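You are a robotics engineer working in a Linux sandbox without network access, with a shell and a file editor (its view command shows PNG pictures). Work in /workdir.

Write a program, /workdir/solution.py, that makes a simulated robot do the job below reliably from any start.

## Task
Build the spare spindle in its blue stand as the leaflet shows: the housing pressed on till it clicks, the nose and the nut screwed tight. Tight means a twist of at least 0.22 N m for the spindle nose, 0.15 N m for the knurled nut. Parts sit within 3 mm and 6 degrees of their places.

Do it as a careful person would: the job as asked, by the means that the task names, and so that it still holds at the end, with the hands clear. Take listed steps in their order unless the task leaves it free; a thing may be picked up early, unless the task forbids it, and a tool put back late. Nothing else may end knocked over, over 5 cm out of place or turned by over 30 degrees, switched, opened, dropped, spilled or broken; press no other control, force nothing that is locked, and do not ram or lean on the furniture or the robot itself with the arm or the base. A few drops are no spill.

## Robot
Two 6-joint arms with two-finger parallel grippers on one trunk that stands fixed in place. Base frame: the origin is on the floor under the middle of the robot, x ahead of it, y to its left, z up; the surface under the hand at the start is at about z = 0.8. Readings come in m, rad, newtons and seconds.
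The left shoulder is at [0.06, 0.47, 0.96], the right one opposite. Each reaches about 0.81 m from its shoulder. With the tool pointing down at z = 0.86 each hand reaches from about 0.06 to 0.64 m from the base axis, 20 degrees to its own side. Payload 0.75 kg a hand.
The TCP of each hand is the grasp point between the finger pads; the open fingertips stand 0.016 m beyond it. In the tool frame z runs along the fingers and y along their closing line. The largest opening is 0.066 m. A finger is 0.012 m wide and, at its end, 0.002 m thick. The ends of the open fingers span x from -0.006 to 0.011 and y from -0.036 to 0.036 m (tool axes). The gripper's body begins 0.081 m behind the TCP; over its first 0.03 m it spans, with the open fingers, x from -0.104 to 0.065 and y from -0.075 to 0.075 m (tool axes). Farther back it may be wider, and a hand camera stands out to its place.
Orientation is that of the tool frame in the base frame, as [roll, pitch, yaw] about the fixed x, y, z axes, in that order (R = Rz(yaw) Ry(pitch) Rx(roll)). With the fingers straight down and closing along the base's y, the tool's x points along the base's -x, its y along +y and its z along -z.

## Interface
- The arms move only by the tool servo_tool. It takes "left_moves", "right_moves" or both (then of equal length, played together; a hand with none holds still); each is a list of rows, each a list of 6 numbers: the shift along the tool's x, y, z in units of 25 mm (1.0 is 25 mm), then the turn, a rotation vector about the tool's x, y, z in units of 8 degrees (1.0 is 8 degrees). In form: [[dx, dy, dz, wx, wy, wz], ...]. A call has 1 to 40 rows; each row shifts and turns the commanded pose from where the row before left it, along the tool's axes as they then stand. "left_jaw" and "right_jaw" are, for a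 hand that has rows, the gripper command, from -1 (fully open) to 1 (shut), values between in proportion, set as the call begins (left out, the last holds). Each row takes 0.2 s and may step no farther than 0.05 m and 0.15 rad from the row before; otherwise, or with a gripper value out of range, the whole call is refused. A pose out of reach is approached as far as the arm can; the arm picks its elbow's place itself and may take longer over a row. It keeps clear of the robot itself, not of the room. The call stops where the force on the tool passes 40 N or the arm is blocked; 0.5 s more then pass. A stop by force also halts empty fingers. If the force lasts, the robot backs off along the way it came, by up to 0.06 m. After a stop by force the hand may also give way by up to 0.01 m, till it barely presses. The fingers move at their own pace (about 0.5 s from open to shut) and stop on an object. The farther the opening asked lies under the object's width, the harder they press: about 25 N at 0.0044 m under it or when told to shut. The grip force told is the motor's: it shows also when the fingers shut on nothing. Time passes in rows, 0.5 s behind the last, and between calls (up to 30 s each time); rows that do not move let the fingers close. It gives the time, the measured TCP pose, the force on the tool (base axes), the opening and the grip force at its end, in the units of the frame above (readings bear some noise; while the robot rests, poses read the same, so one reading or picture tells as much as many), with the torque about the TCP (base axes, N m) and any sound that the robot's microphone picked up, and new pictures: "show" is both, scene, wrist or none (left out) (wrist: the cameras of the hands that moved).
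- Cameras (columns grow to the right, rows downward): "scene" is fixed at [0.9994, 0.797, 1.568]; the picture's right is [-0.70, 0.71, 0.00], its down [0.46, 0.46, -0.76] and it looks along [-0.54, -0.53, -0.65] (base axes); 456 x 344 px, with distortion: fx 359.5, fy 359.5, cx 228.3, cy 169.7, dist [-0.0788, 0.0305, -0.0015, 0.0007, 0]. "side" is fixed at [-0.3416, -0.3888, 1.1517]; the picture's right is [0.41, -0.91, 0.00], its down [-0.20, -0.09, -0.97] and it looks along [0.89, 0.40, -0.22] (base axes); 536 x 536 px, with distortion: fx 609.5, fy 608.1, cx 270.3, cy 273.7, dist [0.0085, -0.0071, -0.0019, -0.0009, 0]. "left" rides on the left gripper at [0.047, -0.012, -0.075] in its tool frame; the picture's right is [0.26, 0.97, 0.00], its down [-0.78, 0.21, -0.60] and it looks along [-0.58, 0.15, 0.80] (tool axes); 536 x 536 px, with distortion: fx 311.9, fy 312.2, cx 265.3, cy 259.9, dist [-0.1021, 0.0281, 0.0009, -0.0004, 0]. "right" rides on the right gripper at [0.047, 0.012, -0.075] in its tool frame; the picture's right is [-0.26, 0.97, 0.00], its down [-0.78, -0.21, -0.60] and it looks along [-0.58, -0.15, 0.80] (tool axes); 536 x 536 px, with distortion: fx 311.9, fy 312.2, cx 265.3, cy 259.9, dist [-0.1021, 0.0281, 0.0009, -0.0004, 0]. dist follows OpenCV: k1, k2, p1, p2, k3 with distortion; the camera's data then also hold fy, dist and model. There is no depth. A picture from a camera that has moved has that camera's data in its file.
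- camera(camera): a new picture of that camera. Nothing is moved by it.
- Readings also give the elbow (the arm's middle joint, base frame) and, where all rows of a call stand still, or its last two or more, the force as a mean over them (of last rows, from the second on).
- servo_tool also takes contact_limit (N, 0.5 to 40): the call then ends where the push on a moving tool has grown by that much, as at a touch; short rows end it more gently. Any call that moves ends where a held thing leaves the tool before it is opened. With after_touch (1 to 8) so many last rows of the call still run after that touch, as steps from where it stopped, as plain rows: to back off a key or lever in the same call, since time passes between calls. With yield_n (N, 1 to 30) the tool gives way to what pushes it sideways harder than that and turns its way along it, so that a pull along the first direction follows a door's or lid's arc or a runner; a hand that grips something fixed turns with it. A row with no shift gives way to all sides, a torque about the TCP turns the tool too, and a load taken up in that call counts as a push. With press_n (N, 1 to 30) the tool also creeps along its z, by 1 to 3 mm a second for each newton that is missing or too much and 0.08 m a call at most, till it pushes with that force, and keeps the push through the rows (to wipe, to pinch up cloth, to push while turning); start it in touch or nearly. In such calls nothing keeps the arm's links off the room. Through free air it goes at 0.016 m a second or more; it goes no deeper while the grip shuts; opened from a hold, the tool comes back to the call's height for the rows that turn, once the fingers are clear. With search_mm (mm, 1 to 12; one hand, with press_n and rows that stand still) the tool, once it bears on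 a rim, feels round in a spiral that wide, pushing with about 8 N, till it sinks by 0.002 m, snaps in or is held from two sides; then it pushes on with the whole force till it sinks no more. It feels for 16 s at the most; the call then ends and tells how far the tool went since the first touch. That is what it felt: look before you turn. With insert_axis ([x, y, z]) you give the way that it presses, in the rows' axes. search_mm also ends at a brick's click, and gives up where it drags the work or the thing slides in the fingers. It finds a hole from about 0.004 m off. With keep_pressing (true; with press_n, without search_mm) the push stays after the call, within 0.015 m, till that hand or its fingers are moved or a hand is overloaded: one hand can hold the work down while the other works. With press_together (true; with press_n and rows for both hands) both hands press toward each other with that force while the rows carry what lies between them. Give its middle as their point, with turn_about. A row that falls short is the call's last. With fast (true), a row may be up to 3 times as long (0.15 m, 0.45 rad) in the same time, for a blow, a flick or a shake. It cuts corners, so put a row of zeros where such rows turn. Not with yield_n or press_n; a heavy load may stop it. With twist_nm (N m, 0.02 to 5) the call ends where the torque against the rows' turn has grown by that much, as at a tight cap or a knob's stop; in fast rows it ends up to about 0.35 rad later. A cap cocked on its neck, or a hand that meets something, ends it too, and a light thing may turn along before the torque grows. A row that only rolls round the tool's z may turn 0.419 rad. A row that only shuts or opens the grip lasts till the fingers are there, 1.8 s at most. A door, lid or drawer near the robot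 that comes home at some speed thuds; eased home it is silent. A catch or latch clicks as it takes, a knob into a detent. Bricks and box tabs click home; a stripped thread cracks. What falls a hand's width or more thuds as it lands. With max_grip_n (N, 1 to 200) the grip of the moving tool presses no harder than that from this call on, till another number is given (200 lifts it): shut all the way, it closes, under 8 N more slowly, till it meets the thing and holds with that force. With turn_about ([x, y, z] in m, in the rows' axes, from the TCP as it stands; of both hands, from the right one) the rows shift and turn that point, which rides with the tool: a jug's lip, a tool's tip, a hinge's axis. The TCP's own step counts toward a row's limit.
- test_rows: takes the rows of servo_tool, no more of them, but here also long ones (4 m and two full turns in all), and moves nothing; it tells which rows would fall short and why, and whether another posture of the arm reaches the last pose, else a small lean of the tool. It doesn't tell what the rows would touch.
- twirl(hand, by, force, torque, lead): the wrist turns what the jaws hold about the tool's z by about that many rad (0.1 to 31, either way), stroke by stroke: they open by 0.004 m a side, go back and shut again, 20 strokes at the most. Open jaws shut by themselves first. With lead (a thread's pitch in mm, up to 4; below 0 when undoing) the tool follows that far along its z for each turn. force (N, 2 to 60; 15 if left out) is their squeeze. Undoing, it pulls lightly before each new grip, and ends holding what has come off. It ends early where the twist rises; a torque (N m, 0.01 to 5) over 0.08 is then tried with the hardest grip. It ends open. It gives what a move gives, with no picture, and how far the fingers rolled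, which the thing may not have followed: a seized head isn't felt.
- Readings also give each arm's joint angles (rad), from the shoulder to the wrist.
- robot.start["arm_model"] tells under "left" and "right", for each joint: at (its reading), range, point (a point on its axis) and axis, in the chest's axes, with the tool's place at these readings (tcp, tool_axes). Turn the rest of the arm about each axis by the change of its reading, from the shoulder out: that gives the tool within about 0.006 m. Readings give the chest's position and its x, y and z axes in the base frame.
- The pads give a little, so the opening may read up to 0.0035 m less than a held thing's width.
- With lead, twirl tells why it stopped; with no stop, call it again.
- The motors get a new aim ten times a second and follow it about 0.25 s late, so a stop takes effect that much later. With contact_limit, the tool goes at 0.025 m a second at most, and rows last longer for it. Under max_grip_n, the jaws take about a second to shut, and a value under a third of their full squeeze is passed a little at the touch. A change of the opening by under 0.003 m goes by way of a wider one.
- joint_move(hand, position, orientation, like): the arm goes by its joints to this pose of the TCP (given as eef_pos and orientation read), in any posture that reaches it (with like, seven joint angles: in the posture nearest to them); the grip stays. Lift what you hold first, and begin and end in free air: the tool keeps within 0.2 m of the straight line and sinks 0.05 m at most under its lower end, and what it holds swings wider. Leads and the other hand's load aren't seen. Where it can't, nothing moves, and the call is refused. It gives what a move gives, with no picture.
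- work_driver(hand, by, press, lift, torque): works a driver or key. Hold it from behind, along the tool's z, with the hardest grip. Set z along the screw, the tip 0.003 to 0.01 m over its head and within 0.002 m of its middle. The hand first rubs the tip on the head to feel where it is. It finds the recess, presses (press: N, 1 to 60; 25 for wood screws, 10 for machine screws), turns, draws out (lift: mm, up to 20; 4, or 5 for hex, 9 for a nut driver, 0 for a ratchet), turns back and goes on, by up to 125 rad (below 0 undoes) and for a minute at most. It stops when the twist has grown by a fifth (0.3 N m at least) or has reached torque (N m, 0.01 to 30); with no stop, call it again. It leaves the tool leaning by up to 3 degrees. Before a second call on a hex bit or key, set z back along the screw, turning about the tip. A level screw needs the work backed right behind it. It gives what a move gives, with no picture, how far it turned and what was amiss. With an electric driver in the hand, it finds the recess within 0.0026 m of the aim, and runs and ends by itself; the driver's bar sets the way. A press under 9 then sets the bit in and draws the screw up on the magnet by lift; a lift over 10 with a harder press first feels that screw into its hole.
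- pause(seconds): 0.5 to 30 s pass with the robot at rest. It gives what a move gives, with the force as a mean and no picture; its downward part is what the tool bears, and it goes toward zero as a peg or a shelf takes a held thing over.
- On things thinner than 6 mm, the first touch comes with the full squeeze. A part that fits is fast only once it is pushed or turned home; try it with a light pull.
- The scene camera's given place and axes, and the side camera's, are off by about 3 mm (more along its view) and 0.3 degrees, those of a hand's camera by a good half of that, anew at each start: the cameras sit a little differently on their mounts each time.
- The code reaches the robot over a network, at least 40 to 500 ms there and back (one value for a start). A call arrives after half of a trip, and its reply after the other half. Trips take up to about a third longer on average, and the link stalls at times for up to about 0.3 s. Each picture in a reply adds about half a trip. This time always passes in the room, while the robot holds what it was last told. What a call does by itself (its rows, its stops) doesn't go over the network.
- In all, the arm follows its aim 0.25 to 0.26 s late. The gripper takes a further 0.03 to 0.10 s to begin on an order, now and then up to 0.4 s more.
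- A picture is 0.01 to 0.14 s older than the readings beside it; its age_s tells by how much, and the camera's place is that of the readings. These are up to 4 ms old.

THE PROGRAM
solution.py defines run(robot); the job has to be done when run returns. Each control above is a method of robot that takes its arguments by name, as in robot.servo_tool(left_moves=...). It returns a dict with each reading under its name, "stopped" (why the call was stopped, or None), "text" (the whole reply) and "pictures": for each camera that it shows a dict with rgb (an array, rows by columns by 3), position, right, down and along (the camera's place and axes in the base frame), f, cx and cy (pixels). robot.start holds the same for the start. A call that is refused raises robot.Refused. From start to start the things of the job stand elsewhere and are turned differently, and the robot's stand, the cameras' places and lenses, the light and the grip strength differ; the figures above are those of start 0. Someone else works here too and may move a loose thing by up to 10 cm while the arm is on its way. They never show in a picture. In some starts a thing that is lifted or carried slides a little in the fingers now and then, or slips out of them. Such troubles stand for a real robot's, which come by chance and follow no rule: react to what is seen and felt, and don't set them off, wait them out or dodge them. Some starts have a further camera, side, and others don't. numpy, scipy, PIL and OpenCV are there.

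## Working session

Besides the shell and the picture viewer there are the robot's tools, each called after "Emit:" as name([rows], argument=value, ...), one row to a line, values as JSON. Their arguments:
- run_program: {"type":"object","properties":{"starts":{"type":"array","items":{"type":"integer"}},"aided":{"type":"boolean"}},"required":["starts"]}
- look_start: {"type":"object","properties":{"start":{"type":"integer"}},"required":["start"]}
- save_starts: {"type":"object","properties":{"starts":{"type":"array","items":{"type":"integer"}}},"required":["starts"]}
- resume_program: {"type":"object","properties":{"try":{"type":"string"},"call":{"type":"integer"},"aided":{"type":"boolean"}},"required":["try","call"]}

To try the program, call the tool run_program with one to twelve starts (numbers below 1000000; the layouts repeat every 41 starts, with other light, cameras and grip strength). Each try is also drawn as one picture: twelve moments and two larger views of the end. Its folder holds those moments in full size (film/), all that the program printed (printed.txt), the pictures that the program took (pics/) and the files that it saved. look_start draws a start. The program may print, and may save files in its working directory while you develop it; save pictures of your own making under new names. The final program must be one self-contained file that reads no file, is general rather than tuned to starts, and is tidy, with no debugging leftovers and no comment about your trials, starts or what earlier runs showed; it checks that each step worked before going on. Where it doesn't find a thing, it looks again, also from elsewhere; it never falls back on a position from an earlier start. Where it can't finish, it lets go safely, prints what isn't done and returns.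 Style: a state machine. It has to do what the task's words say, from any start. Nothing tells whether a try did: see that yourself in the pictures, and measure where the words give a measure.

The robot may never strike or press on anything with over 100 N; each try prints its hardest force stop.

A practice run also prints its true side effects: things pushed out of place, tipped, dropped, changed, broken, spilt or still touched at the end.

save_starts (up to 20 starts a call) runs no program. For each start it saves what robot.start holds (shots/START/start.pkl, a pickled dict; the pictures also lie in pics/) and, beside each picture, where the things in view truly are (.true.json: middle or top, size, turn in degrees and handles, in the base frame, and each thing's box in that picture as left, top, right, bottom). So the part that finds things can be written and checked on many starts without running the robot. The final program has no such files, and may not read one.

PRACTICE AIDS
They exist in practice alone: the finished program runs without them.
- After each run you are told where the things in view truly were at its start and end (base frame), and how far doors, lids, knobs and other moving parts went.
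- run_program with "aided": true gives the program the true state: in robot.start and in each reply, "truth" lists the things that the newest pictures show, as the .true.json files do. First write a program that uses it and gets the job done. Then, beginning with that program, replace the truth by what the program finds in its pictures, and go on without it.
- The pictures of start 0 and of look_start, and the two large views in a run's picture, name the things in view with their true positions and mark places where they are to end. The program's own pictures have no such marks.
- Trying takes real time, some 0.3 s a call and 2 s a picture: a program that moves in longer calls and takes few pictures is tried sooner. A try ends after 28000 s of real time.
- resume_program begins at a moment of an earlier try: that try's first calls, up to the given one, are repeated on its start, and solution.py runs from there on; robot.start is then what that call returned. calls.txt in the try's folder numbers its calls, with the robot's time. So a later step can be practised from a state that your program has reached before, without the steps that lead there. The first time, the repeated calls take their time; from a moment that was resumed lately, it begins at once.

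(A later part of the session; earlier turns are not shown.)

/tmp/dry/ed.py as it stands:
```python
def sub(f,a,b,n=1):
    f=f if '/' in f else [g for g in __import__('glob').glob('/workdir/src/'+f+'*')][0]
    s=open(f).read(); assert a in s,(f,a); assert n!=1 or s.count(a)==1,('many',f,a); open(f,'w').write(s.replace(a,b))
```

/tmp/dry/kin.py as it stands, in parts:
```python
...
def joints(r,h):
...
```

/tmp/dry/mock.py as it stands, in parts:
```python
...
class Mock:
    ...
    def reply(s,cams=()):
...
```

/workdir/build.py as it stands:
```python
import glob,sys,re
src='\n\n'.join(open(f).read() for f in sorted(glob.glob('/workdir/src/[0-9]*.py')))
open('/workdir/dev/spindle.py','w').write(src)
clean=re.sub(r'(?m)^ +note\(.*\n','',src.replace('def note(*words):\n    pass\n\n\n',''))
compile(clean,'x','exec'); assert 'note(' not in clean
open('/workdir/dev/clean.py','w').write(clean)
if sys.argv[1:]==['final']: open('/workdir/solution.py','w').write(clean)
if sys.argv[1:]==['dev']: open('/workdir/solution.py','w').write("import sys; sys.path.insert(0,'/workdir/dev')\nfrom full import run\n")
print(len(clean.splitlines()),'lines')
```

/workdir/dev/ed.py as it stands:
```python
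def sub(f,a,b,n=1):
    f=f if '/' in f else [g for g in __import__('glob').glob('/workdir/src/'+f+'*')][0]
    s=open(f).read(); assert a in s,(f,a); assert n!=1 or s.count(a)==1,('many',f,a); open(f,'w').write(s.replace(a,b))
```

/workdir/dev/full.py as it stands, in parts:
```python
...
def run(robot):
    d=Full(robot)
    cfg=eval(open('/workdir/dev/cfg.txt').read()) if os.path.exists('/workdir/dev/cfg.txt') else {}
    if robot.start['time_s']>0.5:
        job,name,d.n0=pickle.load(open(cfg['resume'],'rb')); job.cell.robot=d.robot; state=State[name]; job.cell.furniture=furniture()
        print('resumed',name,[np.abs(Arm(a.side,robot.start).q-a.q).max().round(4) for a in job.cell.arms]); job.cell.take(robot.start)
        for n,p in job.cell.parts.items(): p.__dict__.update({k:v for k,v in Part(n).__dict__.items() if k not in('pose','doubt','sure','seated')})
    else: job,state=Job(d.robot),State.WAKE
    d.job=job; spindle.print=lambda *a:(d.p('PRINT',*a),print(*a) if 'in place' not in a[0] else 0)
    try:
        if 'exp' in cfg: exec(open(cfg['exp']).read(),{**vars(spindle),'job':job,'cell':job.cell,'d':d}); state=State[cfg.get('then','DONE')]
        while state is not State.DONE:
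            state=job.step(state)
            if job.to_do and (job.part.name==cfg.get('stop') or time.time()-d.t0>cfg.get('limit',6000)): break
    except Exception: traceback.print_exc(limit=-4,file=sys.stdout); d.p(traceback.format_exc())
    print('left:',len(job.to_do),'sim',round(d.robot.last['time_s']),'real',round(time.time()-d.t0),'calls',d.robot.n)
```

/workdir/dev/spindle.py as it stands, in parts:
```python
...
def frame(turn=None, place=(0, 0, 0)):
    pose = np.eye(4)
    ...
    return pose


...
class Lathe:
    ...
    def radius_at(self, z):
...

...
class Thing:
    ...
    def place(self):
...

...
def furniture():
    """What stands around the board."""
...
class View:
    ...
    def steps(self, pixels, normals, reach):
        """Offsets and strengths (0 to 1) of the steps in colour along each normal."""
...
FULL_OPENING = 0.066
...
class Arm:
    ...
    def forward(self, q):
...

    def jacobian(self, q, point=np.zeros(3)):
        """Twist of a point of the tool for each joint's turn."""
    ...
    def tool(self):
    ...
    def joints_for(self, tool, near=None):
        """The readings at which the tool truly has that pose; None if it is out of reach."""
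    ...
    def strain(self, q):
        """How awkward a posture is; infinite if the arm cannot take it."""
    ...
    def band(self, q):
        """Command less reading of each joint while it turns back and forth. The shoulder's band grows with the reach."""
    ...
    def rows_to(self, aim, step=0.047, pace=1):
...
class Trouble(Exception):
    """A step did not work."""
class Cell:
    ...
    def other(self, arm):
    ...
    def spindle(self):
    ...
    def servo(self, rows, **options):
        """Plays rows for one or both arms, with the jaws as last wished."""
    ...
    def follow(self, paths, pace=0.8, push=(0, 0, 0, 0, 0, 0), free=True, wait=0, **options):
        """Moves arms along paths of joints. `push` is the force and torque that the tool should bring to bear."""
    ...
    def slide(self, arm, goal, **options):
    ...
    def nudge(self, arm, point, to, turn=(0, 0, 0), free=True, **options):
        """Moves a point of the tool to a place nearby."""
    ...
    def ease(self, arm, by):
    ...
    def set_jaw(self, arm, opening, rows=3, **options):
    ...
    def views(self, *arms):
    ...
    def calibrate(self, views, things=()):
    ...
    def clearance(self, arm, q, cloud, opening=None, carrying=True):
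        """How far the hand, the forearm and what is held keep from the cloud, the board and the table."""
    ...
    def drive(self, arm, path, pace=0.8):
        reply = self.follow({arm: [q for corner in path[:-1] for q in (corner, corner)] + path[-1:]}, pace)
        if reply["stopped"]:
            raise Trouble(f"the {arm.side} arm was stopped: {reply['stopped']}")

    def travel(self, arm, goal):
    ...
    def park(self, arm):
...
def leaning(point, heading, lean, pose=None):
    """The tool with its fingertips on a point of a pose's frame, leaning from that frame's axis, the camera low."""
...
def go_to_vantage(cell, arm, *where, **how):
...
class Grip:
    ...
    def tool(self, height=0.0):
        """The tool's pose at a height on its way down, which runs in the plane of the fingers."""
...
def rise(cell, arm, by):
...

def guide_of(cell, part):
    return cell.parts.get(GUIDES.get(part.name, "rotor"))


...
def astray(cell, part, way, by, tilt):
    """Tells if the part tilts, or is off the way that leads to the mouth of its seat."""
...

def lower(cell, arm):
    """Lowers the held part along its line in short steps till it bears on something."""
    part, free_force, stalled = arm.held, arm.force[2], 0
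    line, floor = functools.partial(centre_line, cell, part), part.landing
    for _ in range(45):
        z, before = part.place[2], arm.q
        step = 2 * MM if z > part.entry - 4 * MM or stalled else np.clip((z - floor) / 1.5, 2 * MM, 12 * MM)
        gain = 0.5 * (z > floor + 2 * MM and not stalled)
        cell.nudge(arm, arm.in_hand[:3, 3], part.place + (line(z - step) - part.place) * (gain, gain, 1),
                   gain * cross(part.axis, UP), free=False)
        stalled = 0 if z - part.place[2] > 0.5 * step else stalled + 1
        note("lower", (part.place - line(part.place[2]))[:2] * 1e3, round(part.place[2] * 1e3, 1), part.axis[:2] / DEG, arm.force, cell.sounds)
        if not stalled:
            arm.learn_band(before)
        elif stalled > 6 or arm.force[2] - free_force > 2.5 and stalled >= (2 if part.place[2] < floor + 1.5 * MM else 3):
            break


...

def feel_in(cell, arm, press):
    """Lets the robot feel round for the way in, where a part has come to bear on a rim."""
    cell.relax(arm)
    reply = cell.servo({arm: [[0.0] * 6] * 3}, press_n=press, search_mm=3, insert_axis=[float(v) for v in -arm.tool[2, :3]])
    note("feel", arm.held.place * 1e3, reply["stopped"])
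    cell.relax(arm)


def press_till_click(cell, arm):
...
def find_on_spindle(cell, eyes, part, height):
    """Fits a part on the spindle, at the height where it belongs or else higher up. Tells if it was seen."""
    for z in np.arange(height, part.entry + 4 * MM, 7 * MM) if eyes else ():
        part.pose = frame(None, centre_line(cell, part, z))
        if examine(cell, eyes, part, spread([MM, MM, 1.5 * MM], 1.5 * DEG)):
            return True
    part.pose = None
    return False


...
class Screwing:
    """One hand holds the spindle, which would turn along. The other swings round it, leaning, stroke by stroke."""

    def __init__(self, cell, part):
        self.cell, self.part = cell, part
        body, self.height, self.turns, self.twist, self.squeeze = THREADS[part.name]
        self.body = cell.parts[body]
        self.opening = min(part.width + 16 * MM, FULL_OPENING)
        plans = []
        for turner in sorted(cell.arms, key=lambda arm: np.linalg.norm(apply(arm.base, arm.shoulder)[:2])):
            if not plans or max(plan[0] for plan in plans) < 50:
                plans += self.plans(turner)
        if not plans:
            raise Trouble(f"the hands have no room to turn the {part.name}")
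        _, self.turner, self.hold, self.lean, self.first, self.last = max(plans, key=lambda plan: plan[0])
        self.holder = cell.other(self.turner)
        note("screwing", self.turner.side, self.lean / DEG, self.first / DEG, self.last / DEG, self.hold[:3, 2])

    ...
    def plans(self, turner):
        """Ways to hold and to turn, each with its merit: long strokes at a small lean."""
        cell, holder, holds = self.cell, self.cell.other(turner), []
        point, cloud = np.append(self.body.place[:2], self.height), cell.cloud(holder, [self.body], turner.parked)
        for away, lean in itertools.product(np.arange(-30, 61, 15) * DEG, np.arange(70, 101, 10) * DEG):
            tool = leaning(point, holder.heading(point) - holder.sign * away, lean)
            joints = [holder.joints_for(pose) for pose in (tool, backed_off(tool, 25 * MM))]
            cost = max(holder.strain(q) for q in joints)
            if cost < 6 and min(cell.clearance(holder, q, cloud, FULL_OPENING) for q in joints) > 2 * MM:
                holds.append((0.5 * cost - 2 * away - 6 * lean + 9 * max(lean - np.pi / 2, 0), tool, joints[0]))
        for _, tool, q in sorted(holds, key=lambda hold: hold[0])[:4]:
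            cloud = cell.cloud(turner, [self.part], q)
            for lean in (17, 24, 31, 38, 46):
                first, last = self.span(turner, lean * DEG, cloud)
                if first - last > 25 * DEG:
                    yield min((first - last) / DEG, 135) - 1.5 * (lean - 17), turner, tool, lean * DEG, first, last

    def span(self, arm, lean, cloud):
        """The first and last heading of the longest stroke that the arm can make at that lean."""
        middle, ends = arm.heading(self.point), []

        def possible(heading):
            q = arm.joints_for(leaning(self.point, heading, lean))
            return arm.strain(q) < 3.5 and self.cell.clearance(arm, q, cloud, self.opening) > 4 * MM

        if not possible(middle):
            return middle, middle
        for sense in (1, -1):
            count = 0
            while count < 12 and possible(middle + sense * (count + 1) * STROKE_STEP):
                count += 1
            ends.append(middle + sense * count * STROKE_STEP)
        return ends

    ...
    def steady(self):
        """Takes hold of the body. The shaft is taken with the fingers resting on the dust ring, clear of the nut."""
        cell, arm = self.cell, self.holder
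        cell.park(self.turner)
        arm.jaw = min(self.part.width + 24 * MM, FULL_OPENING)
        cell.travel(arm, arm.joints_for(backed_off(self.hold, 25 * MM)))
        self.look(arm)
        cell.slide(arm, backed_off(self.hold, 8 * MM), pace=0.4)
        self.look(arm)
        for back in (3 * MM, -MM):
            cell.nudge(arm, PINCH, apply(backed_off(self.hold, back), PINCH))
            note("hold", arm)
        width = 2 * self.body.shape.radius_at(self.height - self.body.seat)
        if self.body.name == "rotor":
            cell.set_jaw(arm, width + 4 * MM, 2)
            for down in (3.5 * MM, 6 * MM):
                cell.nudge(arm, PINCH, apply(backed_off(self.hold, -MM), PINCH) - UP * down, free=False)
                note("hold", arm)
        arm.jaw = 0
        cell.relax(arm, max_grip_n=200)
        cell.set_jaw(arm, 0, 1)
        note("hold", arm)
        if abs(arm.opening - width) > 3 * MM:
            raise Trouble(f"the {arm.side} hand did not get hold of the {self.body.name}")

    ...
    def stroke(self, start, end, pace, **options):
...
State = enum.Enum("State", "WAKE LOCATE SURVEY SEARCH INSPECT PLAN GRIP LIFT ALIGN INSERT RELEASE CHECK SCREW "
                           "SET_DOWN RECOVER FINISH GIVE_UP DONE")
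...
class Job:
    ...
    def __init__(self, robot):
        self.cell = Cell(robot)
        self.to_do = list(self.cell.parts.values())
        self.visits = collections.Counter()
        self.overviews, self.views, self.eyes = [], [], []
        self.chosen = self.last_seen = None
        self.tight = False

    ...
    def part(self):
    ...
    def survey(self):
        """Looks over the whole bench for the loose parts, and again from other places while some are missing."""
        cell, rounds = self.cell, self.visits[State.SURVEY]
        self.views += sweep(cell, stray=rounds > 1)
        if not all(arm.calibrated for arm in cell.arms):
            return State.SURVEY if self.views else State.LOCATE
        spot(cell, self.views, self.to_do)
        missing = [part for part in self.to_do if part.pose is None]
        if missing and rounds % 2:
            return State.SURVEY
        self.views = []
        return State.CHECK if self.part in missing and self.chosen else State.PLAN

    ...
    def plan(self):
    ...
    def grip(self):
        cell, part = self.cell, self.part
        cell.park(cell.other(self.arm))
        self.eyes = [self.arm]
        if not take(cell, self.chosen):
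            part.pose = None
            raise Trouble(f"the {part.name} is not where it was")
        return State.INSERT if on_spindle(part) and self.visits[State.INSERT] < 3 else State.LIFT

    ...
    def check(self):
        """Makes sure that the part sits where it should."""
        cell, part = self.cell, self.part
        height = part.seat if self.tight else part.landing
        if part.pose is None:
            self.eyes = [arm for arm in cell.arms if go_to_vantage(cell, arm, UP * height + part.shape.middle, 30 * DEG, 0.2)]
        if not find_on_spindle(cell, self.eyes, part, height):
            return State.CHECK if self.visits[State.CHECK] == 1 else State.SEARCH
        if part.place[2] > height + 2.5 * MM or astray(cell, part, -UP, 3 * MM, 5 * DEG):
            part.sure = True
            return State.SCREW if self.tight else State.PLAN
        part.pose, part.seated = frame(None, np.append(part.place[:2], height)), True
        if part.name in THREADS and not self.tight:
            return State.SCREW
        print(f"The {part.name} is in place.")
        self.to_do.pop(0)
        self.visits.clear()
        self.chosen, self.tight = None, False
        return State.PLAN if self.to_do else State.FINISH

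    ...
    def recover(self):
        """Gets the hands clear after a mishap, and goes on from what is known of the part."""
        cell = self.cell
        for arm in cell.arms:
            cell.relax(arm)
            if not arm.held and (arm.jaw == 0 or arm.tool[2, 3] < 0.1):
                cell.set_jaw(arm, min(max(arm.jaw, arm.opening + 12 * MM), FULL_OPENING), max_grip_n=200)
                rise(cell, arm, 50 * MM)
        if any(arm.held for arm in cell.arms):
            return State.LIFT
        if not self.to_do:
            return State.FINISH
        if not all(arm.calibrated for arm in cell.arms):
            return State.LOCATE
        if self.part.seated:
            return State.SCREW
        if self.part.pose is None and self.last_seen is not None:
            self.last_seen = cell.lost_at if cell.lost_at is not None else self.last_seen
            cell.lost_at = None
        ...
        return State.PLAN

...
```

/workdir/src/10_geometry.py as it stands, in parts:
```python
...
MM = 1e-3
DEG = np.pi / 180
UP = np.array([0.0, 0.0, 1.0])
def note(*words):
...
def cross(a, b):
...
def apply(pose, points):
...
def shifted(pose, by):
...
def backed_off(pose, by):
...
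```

```bash
cd /workdir; head -22 src/10_geometry.py; cat > src/80_threads.py <<'E'
# ---------------------------------------------------------------- holding and screwing

STROKE_STEP = 7.5 * DEG


class Hold:
    """A hand that comes from the side and holds a part of the spindle."""

    def __init__(self, cell, arm, body, away, lean):
        self.cell, self.arm, self.body = cell, arm, body
        height, depth = HOLDS[body.name]
        point = np.append(body.place[:2], height)
        self.width = 2 * body.shape.radius_at(height - body.seat)
        self.opening = min(self.width + 34 * MM, FULL_OPENING)
        self.tool = backed_off(leaning(point, arm.heading(point) - arm.sign * away, lean), -depth)
        self.joints = [arm.joints_for(backed_off(self.tool, back)) for back in (0, 30 * MM)]
        self.strain = max(arm.strain(q) for q in self.joints)
        self.cost = 0.5 * self.strain - 2 * away - 6 * lean + 9 * max(lean - np.pi / 2, 0)

    @classmethod
    def options(cls, cell, arm, body):
        """The clear ways for an arm to hold the body, the best first."""
        cloud = cell.cloud(arm, [body], cell.other(arm).parked)
        holds = [cls(cell, arm, body, away * DEG, lean * DEG) for away in range(-30, 61, 15) for lean in range(70, 101, 10)]
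        return sorted((hold for hold in holds if hold.strain < 6
                       and min(cell.clearance(arm, q, cloud, hold.opening) for q in hold.joints) > 2 * MM),
                      key=lambda hold: hold.cost)

    def take(self):
        """The shaft is taken with the fingers resting on the dust ring, clear of the nut."""
        cell, arm, tips = self.cell, self.arm, apply(self.tool, PINCH)
        cell.park(cell.other(arm))
        arm.jaw = self.opening
        cell.travel(arm, self.joints[1])
        look_at_spindle(cell, arm)
        cell.slide(arm, backed_off(self.tool, 10 * MM), pace=0.4)
        look_at_spindle(cell, arm)
        for back in (4 * MM, 0):
            cell.nudge(arm, PINCH, tips - back * self.tool[:3, 2])
            note("hold", arm)
        if self.body.name == "rotor":
            cell.set_jaw(arm, self.width + 4 * MM, 2)
            for down in (3.5 * MM, 6 * MM):
                cell.nudge(arm, PINCH, tips - UP * down, free=False)
                note("hold", arm)
        arm.jaw = 0
        cell.relax(arm, max_grip_n=200)
        cell.set_jaw(arm, 0, 1)
        note("hold", arm)
        if abs(arm.opening - self.width) > 3 * MM:
            raise Trouble(f"the {arm.side} hand did not get hold of the {self.body.name}")

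    def leave(self):
        self.cell.relax(self.arm)
        self.cell.set_jaw(self.arm, self.opening)
        self.cell.slide(self.arm, backed_off(self.arm.tool, 35 * MM), pace=0.4)


class Screwing:
    """One hand holds the spindle, which would turn along. The other swings round it, leaning, stroke by stroke."""

    def __init__(self, cell, part):
        self.cell, self.part, self.thread = cell, part, THREADS[part.name]
        self.opening = min(part.width + 16 * MM, FULL_OPENING)
        self.point = np.append(part.place[:2], part.seat + part.grip + 2 * MM)
        plans = []
        for arm in sorted(cell.arms, key=lambda arm: np.linalg.norm(apply(arm.base, arm.shoulder)[:2])):
            if not plans or max(plan[0] for plan in plans) < 50:
                plans += self.plans(arm)
        if not plans:
            raise Trouble(f"the hands have no room to turn the {part.name}")
        _, self.arm, self.hold, self.lean, self.first, self.last = max(plans, key=lambda plan: plan[0])
        self.heading = (self.first + self.last) / 2
        note("screwing", self.arm.side, self.lean / DEG, self.first / DEG, self.last / DEG, self.hold.tool[:3, 2])

    def plans(self, arm):
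        """Ways to hold and to turn, each with its merit: long strokes at a small lean."""
        cell = self.cell
        for hold in Hold.options(cell, cell.other(arm), cell.parts[self.thread.body])[:4]:
            cloud = cell.cloud(arm, [self.part], hold.joints[0])
            for lean in (17, 24, 31, 38, 46):
                first, last = self.span(arm, lean * DEG, cloud)
                if first - last > 25 * DEG:
                    yield min((first - last) / DEG, 135) - 1.5 * (lean - 17), arm, hold, lean * DEG, first, last

    def span(self, arm, lean, cloud):
        """The first and last heading of the longest stroke that the arm can make at that lean."""
        middle, ends = arm.heading(self.point), []

        def possible(heading):
            q = arm.joints_for(leaning(self.point, heading, lean))
            return arm.strain(q) < 3.5 and self.cell.clearance(arm, q, cloud, self.opening) > 4 * MM

        if not possible(middle):
            return middle, middle
        for sense in (1, -1):
            count = 0
            while count < 12 and possible(middle + sense * (count + 1) * STROKE_STEP):
                count += 1
            ends.append(middle + sense * count * STROKE_STEP)
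        return ends

    def reach(self):
        cell, arm = self.cell, self.arm
        tool, arm.jaw = leaning(self.point, self.heading, self.lean), self.opening
        cell.travel(arm, arm.joints_for(backed_off(tool, 45 * MM)))
        look_at_spindle(cell, arm)
        cell.slide(arm, backed_off(tool, 12 * MM), pace=0.4)
        look_at_spindle(cell, arm)
        cell.slide(arm, tool, pace=0.3)
        note("there", arm)

    def swing(self, to, pace, **options):
        arm, path = self.arm, [self.arm.q]
        for heading in np.linspace(self.heading, to, int(abs(to - self.heading) / (STROKE_STEP * pace) + 0.99) + 1)[1:]:
            path.append(arm.joints_for(leaning(self.point, heading, self.lean), path[-1]))
        reply, self.heading = self.cell.follow({arm: path[1:]}, pace=pace, **options), to
        if reply["stopped"]:
            raise Trouble(f"the {arm.side} arm was stopped: {reply['stopped']}")

    def regrip(self):
        arm, squeeze = self.arm, self.thread.squeeze
        arm.jaw = self.opening
        self.swing(self.first, 2.5, wait=2)
        self.cell.set_jaw(arm, 0, 2 if squeeze == 200 else 5, max_grip_n=squeeze)
        note("regrip", arm, self.cell.latched)

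    def twist(self):
        """The twist on the thread, as the mean of what the two hands feel."""
        arm, holder = self.arm, self.hold.arm
        turning = arm.torque @ arm.forward(arm.q)[:3, 2] / np.cos(self.lean)
        holding = (holder.torque + cross(holder.tool[:3, 3] - self.point, holder.force))[2]
        note("turn", arm, round(self.heading / DEG), round(-turning, 3), round(-holding, 3), holder.opening, (apply(holder.tool, PINCH) * 1e3).round(1), self.cell.latched)
        return -(turning + holding) / 2

    def turn(self):
        """Turns till the thread bears, then on in small steps till it is tight or a hand slips. Returns the twist."""
        arm, thread = self.arm, self.thread
        turned, borne, last = 0, [], 0
        while turned < 1.6 * thread.length and len(borne) < thread.steps:
            walked = np.linalg.norm((apply(arm.tool, PINCH) - self.point)[:2]) > 4 * MM
            if arm.jaw or walked or self.heading < self.last + 2 * DEG:
                self.regrip()
            step = min(STROKE_STEP * (1 if borne else 3), self.heading - self.last)
            push = min(2 + len(borne), thread.push)
            self.swing(self.heading - step, 1, free=False, push=(0, 0, -push, 0, 0, 0))
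            if abs(arm.opening - self.part.width) > 4 * MM or abs(self.hold.arm.opening - self.hold.width) > 3.5 * MM:
                raise Trouble(f"a hand lost its grip while the {self.part.name} was turned")
            turned, before, last = turned + step, last, self.twist()
            if min(before, last) > 1.4 * thread.twist:
                return min(before, last)
            borne = borne + [last] if max(last, *borne[-3:], 0) > 0.6 * thread.twist else []
        return np.percentile(borne[-12:] or [0], 75)

    def leave(self):
        self.cell.relax(self.arm)
        self.cell.set_jaw(self.arm, self.opening, max_grip_n=200)
        self.cell.slide(self.arm, backed_off(self.arm.tool, 45 * MM), pace=0.4)
E
cd dev; python - <<'E'
from ed import sub
sub('30','''# name: what is held against it and at what height, the thread's turns, the twist that is asked, and the grip for it
THREADS = {"spindle nose": ("motor housing", 80 * MM, 3.5, 0.22, 16), "knurled nut": ("rotor", 165.5 * MM, 4.2, 0.15, 200)}
THREAD_LENGTH = 4 * MM
''','''# What is held against a thread, the twist that is asked, its length as an angle, the most steps to tighten it in,
# and the grip and the most push to turn it with.
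Thread = collections.namedtuple("Thread", "body twist length steps squeeze push")
THREADS = {"spindle nose": Thread("motor housing", 0.22, 1250 * DEG, 16, 16, 2),
           "knurled nut": Thread("rotor", 0.15, 1700 * DEG, 55, 200, 14)}
THREAD_LENGTH = 4 * MM
# name: the height at which it is held, and how deep between the fingers
HOLDS = {"motor housing": (80 * MM, 8 * MM), "rotor": (165.5 * MM, MM)}
# These come to rest on the housing, whose catch lets go under a firm push. They are let go just over their seats.
LIGHTLY = ("spindle nose", "dust ring")
''')
sub('60','''        self.sounds, self.lost_at = "", None''','''        self.latched, self.lost_at = False, None''')
sub('60','''        self.sounds += str(reply.get("heard") or "")
''','''        for sound in re.findall("snap|pop", str(reply.get("heard"))):
            self.latched = sound == "snap"
''')
sub('60','''    def ease(self, arm, by):
        return self.servo({arm: arm.rows_to(shifted(arm.aim, by @ arm.base[:3, :3]), 5 * MM)})

    def relax(self, arm, **options):
        """Sets the command to the middle of the dead bands, where the arm neither presses nor creeps."""
        return self.servo({arm: arm.rows_to(arm.forward(arm.q + arm.band(arm.q).mean(0)))}, **options)
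''','''    def press(self, arm, force, **options):
        """Makes the fingertips push down with that force, beyond the joints' friction."""
        (low, high), lead = arm.band(arm.q), -force * arm.jacobian(arm.q, PINCH)[2] / STIFFNESS
        lead += (low + high + np.clip(lead / 2e-3, -1, 1) * (high - low)) / 2
        return self.servo({arm: arm.rows_to(arm.forward(arm.q + lead))}, **options)

    def relax(self, arm, **options):
        """Sets the command to the middle of the dead bands, where the arm neither presses nor creeps."""
        return self.press(arm, 0, **options)
''')
sub('70','''def press_till_click(cell, arm):
    for _ in range(8):
        if "snap" in cell.sounds or "click" in cell.sounds:
            return True
        cell.ease(arm, -2.5 * MM * UP)
        note("press", arm.held.place * 1e3, arm.force)
    return False
''','''def press_till_click(cell, arm):
    """Presses the housing, which that hand grips, till its catch has taken. Tells if it has."""
    for force in (3, 5, 7, 10, 14, 18):
        if not cell.latched:
            cell.press(arm, force)
            note("press", arm, force, cell.latched)
            if cell.latched or force > 5:
                cell.relax(arm)
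    return cell.latched
''')
sub('70','''    line, floor = functools.partial(centre_line, cell, part), part.landing
    for _ in range(45):
        z, before = part.place[2], arm.q
''','''    lightly = part.name in LIGHTLY
    line, floor = functools.partial(centre_line, cell, part), part.landing + 2 * MM * lightly
    for _ in range(45):
        z, before = part.place[2], arm.q
        if lightly and z < floor + 1.2 * MM:
            break
''')
sub('70','''        elif stalled > 6 or arm.force[2] - free_force > 2.5 and stalled >= (2 if part.place[2] < floor + 1.5 * MM else 3):
            break
''','''        elif stalled > 6 or arm.force[2] - free_force > 2.5 and stalled >= 3 - (z < floor + 3 * MM) - lightly:
            cell.relax(arm)
            break
''')
sub('70',', arm.force, cell.sounds)',', arm.force, cell.latched)')
sub('68','''def examine(''','''def look_at_spindle(cell, arm):
    cell.calibrate(cell.views(arm), cell.spindle()[3:])


def examine(''')
sub('90','''        cell.sounds = ""
''','')
sub('90','CHECK SCREW "','CHECK SCREW CLICK "')
sub('90','State.SCREW: 4, State.SET_DOWN: 4})','State.SCREW: 4, State.CLICK: 4,\n                                            State.SET_DOWN: 4})')
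sub('90','''            return State.SCREW
        print(f"The {part.name} is in place.")''','''            return State.SCREW
        if cell.parts["motor housing"].seated and not cell.latched:
            return State.CLICK
        print(f"The {part.name} is in place.")''')
sub('90','''        screwing = Screwing(self.cell, self.part)
        try:
            screwing.steady()
            screwing.reach()
            twist = screwing.turn()
        finally:
            screwing.leave()
        print(f"The {self.part.name} took a twist of {twist:.2f} N m.")
        self.tight, self.eyes = twist > screwing.twist, self.cell.arms
        return State.CHECK if self.tight else State.SCREW
''','''        cell, screwing = self.cell, Screwing(self.cell, self.part)
        screwing.hold.take()
        screwing.reach()
        twist = screwing.turn()
        screwing.leave()
        if screwing.hold.body.name == "motor housing":
            press_till_click(cell, screwing.hold.arm)
        screwing.hold.leave()
        print(f"The {self.part.name} took a twist of {twist:.2f} N m.")
        self.tight, self.eyes = twist > screwing.thread.twist, cell.arms
        return State.CHECK

    def click(self):
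        """Presses the housing home again, after its catch was heard to let go."""
        cell = self.cell
        holds = [hold for arm in cell.arms for hold in Hold.options(cell, arm, cell.parts["motor housing"])]
        if not holds:
            raise Trouble("the hands have no room to hold the motor housing")
        hold = min(holds, key=lambda hold: hold.strain)
        hold.take()
        press_till_click(cell, hold.arm)
        hold.leave()
        self.eyes = []
        return State.CHECK
''')
sub('10','import itertools\n','import itertools\nimport re\n')
E
sed -n 60,112p ../src/10_geometry.py
```

```text
"""Builds the spare spindle in its blue stand, in the order of the leaflet.

All places are kept in the frame of the kit board: the origin is on the mat under the middle of the stand, z is up.
The hand cameras fit wire models to the edges in their pictures. That finds the parts, and it also corrects each
arm's readings, which are off by some degrees.
"""
import collections
import enum
import functools
import itertools

import cv2
import numpy as np
from scipy.sparse.csgraph import dijkstra
from scipy.spatial import ConvexHull
from scipy.spatial.distance import cdist
from scipy.spatial.transform import Rotation

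MM = 1e-3
DEG = np.pi / 180
UP = np.array([0.0, 0.0, 1.0])


def swing(a, b):
    """The least rotation that takes direction a to direction b."""
    axis = cross(a, b)
    if np.linalg.norm(axis) < 1e-9:
        axis = cross(a, np.array([0.6, 0.48, 0.64]))
    return rotation(unit(axis) * angle_between(a, b))


def frame(turn=None, place=(0, 0, 0)):
    pose = np.eye(4)
    if turn is not None:
        pose[:3, :3] = turn
    pose[:3, 3] = place
    return pose


def inverse(pose):
    return frame(pose[:3, :3].T, -pose[:3, 3] @ pose[:3, :3])


def apply(pose, points):
    return points @ pose[:3, :3].T + pose[:3, 3]


def shifted(pose, by):
    return frame(pose[:3, :3], pose[:3, 3] + by)


def backed_off(pose, by):
    return pose @ frame(None, -UP * by)


def moved(pose, twist):
    """The pose shifted by twist[:3] and turned by twist[3:] about its own origin."""
    return frame(rotation(twist[3:]) @ pose[:3, :3], pose[:3, 3] + twist[:3])


def twist_between(start, end):
    return np.concatenate([end[:3, 3] - start[:3, 3], rotation_vector(end[:3, :3] @ start[:3, :3].T)])


def turned_about(pose, point, turn):
    return frame(turn @ pose[:3, :3], turn @ (pose[:3, 3] - point) + point)


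def circle(count, phase=0.0):
    a = phase + np.arange(count) * 2 * np.pi / count
    return np.stack([np.cos(a), np.sin(a), 0 * a], 1)


def spread(place, turn):
    """Covariance of a pose from the deviations of its place and of its turn (one number or three each)."""
```

```bash
cd /workdir/dev; python - <<'E'
from ed import sub
sub('80','''    def leave(self):
        self.cell.relax(self.arm)
        self.cell.set_jaw(self.arm, self.opening)
        self.cell.slide(self.arm, backed_off(self.arm.tool, 35 * MM), pace=0.4)

''','''    def leave(self):
        draw_back(self.cell, self.arm, self.opening, 35 * MM)

''')
sub('80','''        self.cell.relax(self.arm)
        self.cell.set_jaw(self.arm, self.opening, max_grip_n=200)
        self.cell.slide(self.arm, backed_off(self.arm.tool, 45 * MM), pace=0.4)
''','''        draw_back(self.cell, self.arm, self.opening, 45 * MM)
''')
sub('80','2 if squeeze == 200 else 5, max_grip_n=squeeze)','2, max_grip_n=self.thread.squeeze)')
sub('80','arm, squeeze = self.arm, self.thread.squeeze','arm = self.arm')
sub('70','''def guide_of(''','''def draw_back(cell, arm, opening, by):
    """Opens the fingers without pressing, and draws them straight back."""
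    cell.relax(arm)
    cell.set_jaw(arm, min(opening, FULL_OPENING), max_grip_n=200)
    cell.slide(arm, backed_off(arm.tool, by), pace=0.4)


def guide_of(''')
sub('70','''    """Lowers the held part along its line in short steps till it bears on something."""''','''    """Lowers the held part along its line in short steps. Tells if it came to bear on something."""''')
sub('70','''        if lightly and z < floor + 1.2 * MM:
            break
''','''        if lightly and z < floor + 1.2 * MM:
            return False
''')
sub('70','''            cell.relax(arm)
            break
''','''            break
    cell.relax(arm)
    return True
''')
sub('70','''    for z in np.arange(height, part.entry + 4 * MM, 7 * MM) if eyes else ():
''','''    for z in dict.fromkeys([height, part.seat, *np.arange(part.landing, part.entry + 4 * MM, 7 * MM)]) if eyes else ():
''')
sub('90','''            lower(cell, arm)
''','''            bears = lower(cell, arm)
''')
sub('90','''            feel_in(cell, arm, press)
''','''            if bears:
                feel_in(cell, arm, press)
''')
sub('70','''    cell.relax(arm)
    reply = cell.servo({arm: [[0.0] * 6] * 3}, press_n''','''    reply = cell.servo({arm: [[0.0] * 6] * 3}, press_n''')
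sub('90','''        height = part.seat if self.tight else part.landing
        if part.pose is None:
            self.eyes = [arm for arm in cell.arms if go_to_vantage(cell, arm, UP * height + part.shape.middle, 30 * DEG, 0.2)]
        if not find_on_spindle(cell, self.eyes, part, height):
            return State.CHECK if self.visits[State.CHECK] == 1 else State.SEARCH
        if part.place[2] > height + 2.5 * MM or astray(cell, part, -UP, 3 * MM, 5 * DEG):
            part.sure = True
            return State.SCREW if self.tight else State.PLAN
        part.pose, part.seated = frame(None, np.append(part.place[:2], height)), True
        if part.name in THREADS and not self.tight:
            return State.SCREW
''','''        height, afresh = part.seat if self.tight else part.landing, not self.eyes
        if afresh:
            self.eyes = [arm for arm in cell.arms if go_to_vantage(cell, arm, UP * height + part.shape.middle, 30 * DEG, 0.2)]
        part.seated, part.sure = False, find_on_spindle(cell, self.eyes, part, height)
        if not part.sure:
            self.eyes = []
            return State.SEARCH if afresh else State.CHECK
        if part.place[2] > part.landing + 2.5 * MM or astray(cell, part, -UP, 3 * MM, 5 * DEG):
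            return State.PLAN
        self.tight &= part.place[2] < part.seat + 2.5 * MM
        part.pose, part.seated = frame(None, np.append(part.place[:2], height)), True
        if part.name in THREADS and not self.tight:
            return State.SCREW
''')
sub('90','''        cell = self.cell
        for arm in cell.arms:
            cell.relax(arm)
            if not arm.held and (arm.jaw == 0 or arm.tool[2, 3] < 0.1):
                cell.set_jaw(arm, min(max(arm.jaw, arm.opening + 12 * MM), FULL_OPENING), max_grip_n=200)
                rise(cell, arm, 50 * MM)
''','''        cell, self.eyes = self.cell, []
        for arm in sorted(cell.arms, key=lambda arm: -arm.tool[2, 3]):
            if not arm.held and (arm.jaw == 0 or cell.clearance(arm, arm.q, cell.cloud(arm)) < 8 * MM):
                draw_back(cell, arm, max(arm.jaw, arm.opening + 14 * MM), 45 * MM)
''')
sub('90','''        if self.part.seated:
            return State.SCREW
''','''        if self.part.seated:
            return State.CHECK
''')
sub('90','''        self.views = []
        return''','''        self.views, self.eyes = [], []
        return''')
sub('90','''        self.eyes = [self.arm]
        if not take''','''        self.eyes, self.tight = [self.arm], False
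        if not take''')
sub('/workdir/dev/full.py',"job.cell.furniture=furniture()","job.cell.furniture=furniture(); job.cell.__dict__.setdefault('latched',False)")
E
cd ..; python build.py dev;  echo "{'resume':'/workdir/runs/040_start85/ck/297_668.8_SCREW.pkl'}" > dev/cfg.txt; grep -n "ease\|sounds" src/*
```

```text
2166 lines
src/30_kit.py:102:    easel = [(x, y, z) for y in (300, 770) for x, z in ((-110, -10), (10, 265), (40, 265), (130, -10))]
src/30_kit.py:103:    return [Hull(shelf), Hull(easel), box((-175, 700), (-700, -490), (-10, 600)),
src/90_job.py:154:    def release(self):
```

Emit:
resume_program(try="040_start85", call=297)

```text
start 85: the program ran to its end; ended at 1795 s after 563 calls; force stops 0; side effects: none; picture: runs/042_start85/film.png
truly, at the start (base frame, m): rear cover middle [0.431, 0.057, 0.823], turned 17.0 degrees; small bearing middle [0.396, -0.098, 0.806], turned -24.0 degrees; rotor middle [0.625, 0.265, 0.89], turned -90.0 degrees; cooling fan middle [0.463, 0.189, 0.815], turned -93.0 degrees; large bearing middle [0.398, 0.127, 0.806], turned 169.0 degrees; dust ring middle [0.476, -0.187, 0.814], turned 135.0 degrees; brass collet middle [0.45, -0.084, 0.819], turned -160.0 degrees; long trimming burr middle [0.635, -0.18, 0.835], turned -90.0 degrees; motor housing middle [0.43, 0.296, 0.847], turned -85.0 degrees; spindle nose middle [0.564, -0.085, 0.828], turned -70.0 degrees; knurled nut middle [0.524, -0.267, 0.811], turned 142.0 degrees; spindle build stand middle [0.545, 0.04, 0.826], turned -90.0 degrees; spindle kit board middle [0.55, 0.04, 0.82], turned -90.0 degrees
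truly, at the end (base frame, m): rear cover middle [0.546, 0.04, 0.848], turned 19.0 degrees; rotor middle [0.547, 0.041, 0.917], turned 135.0 degrees; dust ring middle [0.547, 0.04, 0.96], turned 18.0 degrees; brass collet middle [0.547, 0.04, 0.994], turned 142.0 degrees; long trimming burr middle [0.547, 0.04, 1.01], turned -75.0 degrees; motor housing middle [0.547, 0.04, 0.891], turned 108.0 degrees; spindle nose middle [0.547, 0.04, 0.937], turned -146.0 degrees; knurled nut middle [0.547, 0.041, 0.995], turned 90.0 degrees; spindle build stand middle [0.546, 0.04, 0.826], turned -90.0 degrees; toggle clamp lever middle [0.779, -0.047, 0.917], turned to -0.0 degrees (shut 0.0, open 62.0); spindle kit board middle [0.551, 0.04, 0.82], turned -90.0 degrees
truly, parts that move: toggle clamp lever turns from 0 (shut) to 62 (open) degrees: -0 at the start, -0 to -0 on the way, -0 at the end; toggle clamp arm turns from -1 (shut) to 100 (open) degrees: 0 at the start, 0 to 0 on the way, 0 at the end
resumed SCREW [np.float64(0.0032), np.float64(0.0074)]
The spindle nose took a twist of 0.34 N m.
SCREW: the left arm was stopped: stopped in row 5 (left hand): the held thing left the tool; the commanded pose is now the measured one
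SCREW: a hand lost its grip while the knurled nut was turned
CHECK: the left arm was stopped: stopped in row 5 (left hand): the arm was blocked; the commanded pose is now the measured one
SCREW: a hand lost its grip while the knurled nut was turned
SCREW: a hand lost its grip while the knurled nut was turned
left: 1 sim 1795 real 2243 calls 563
```

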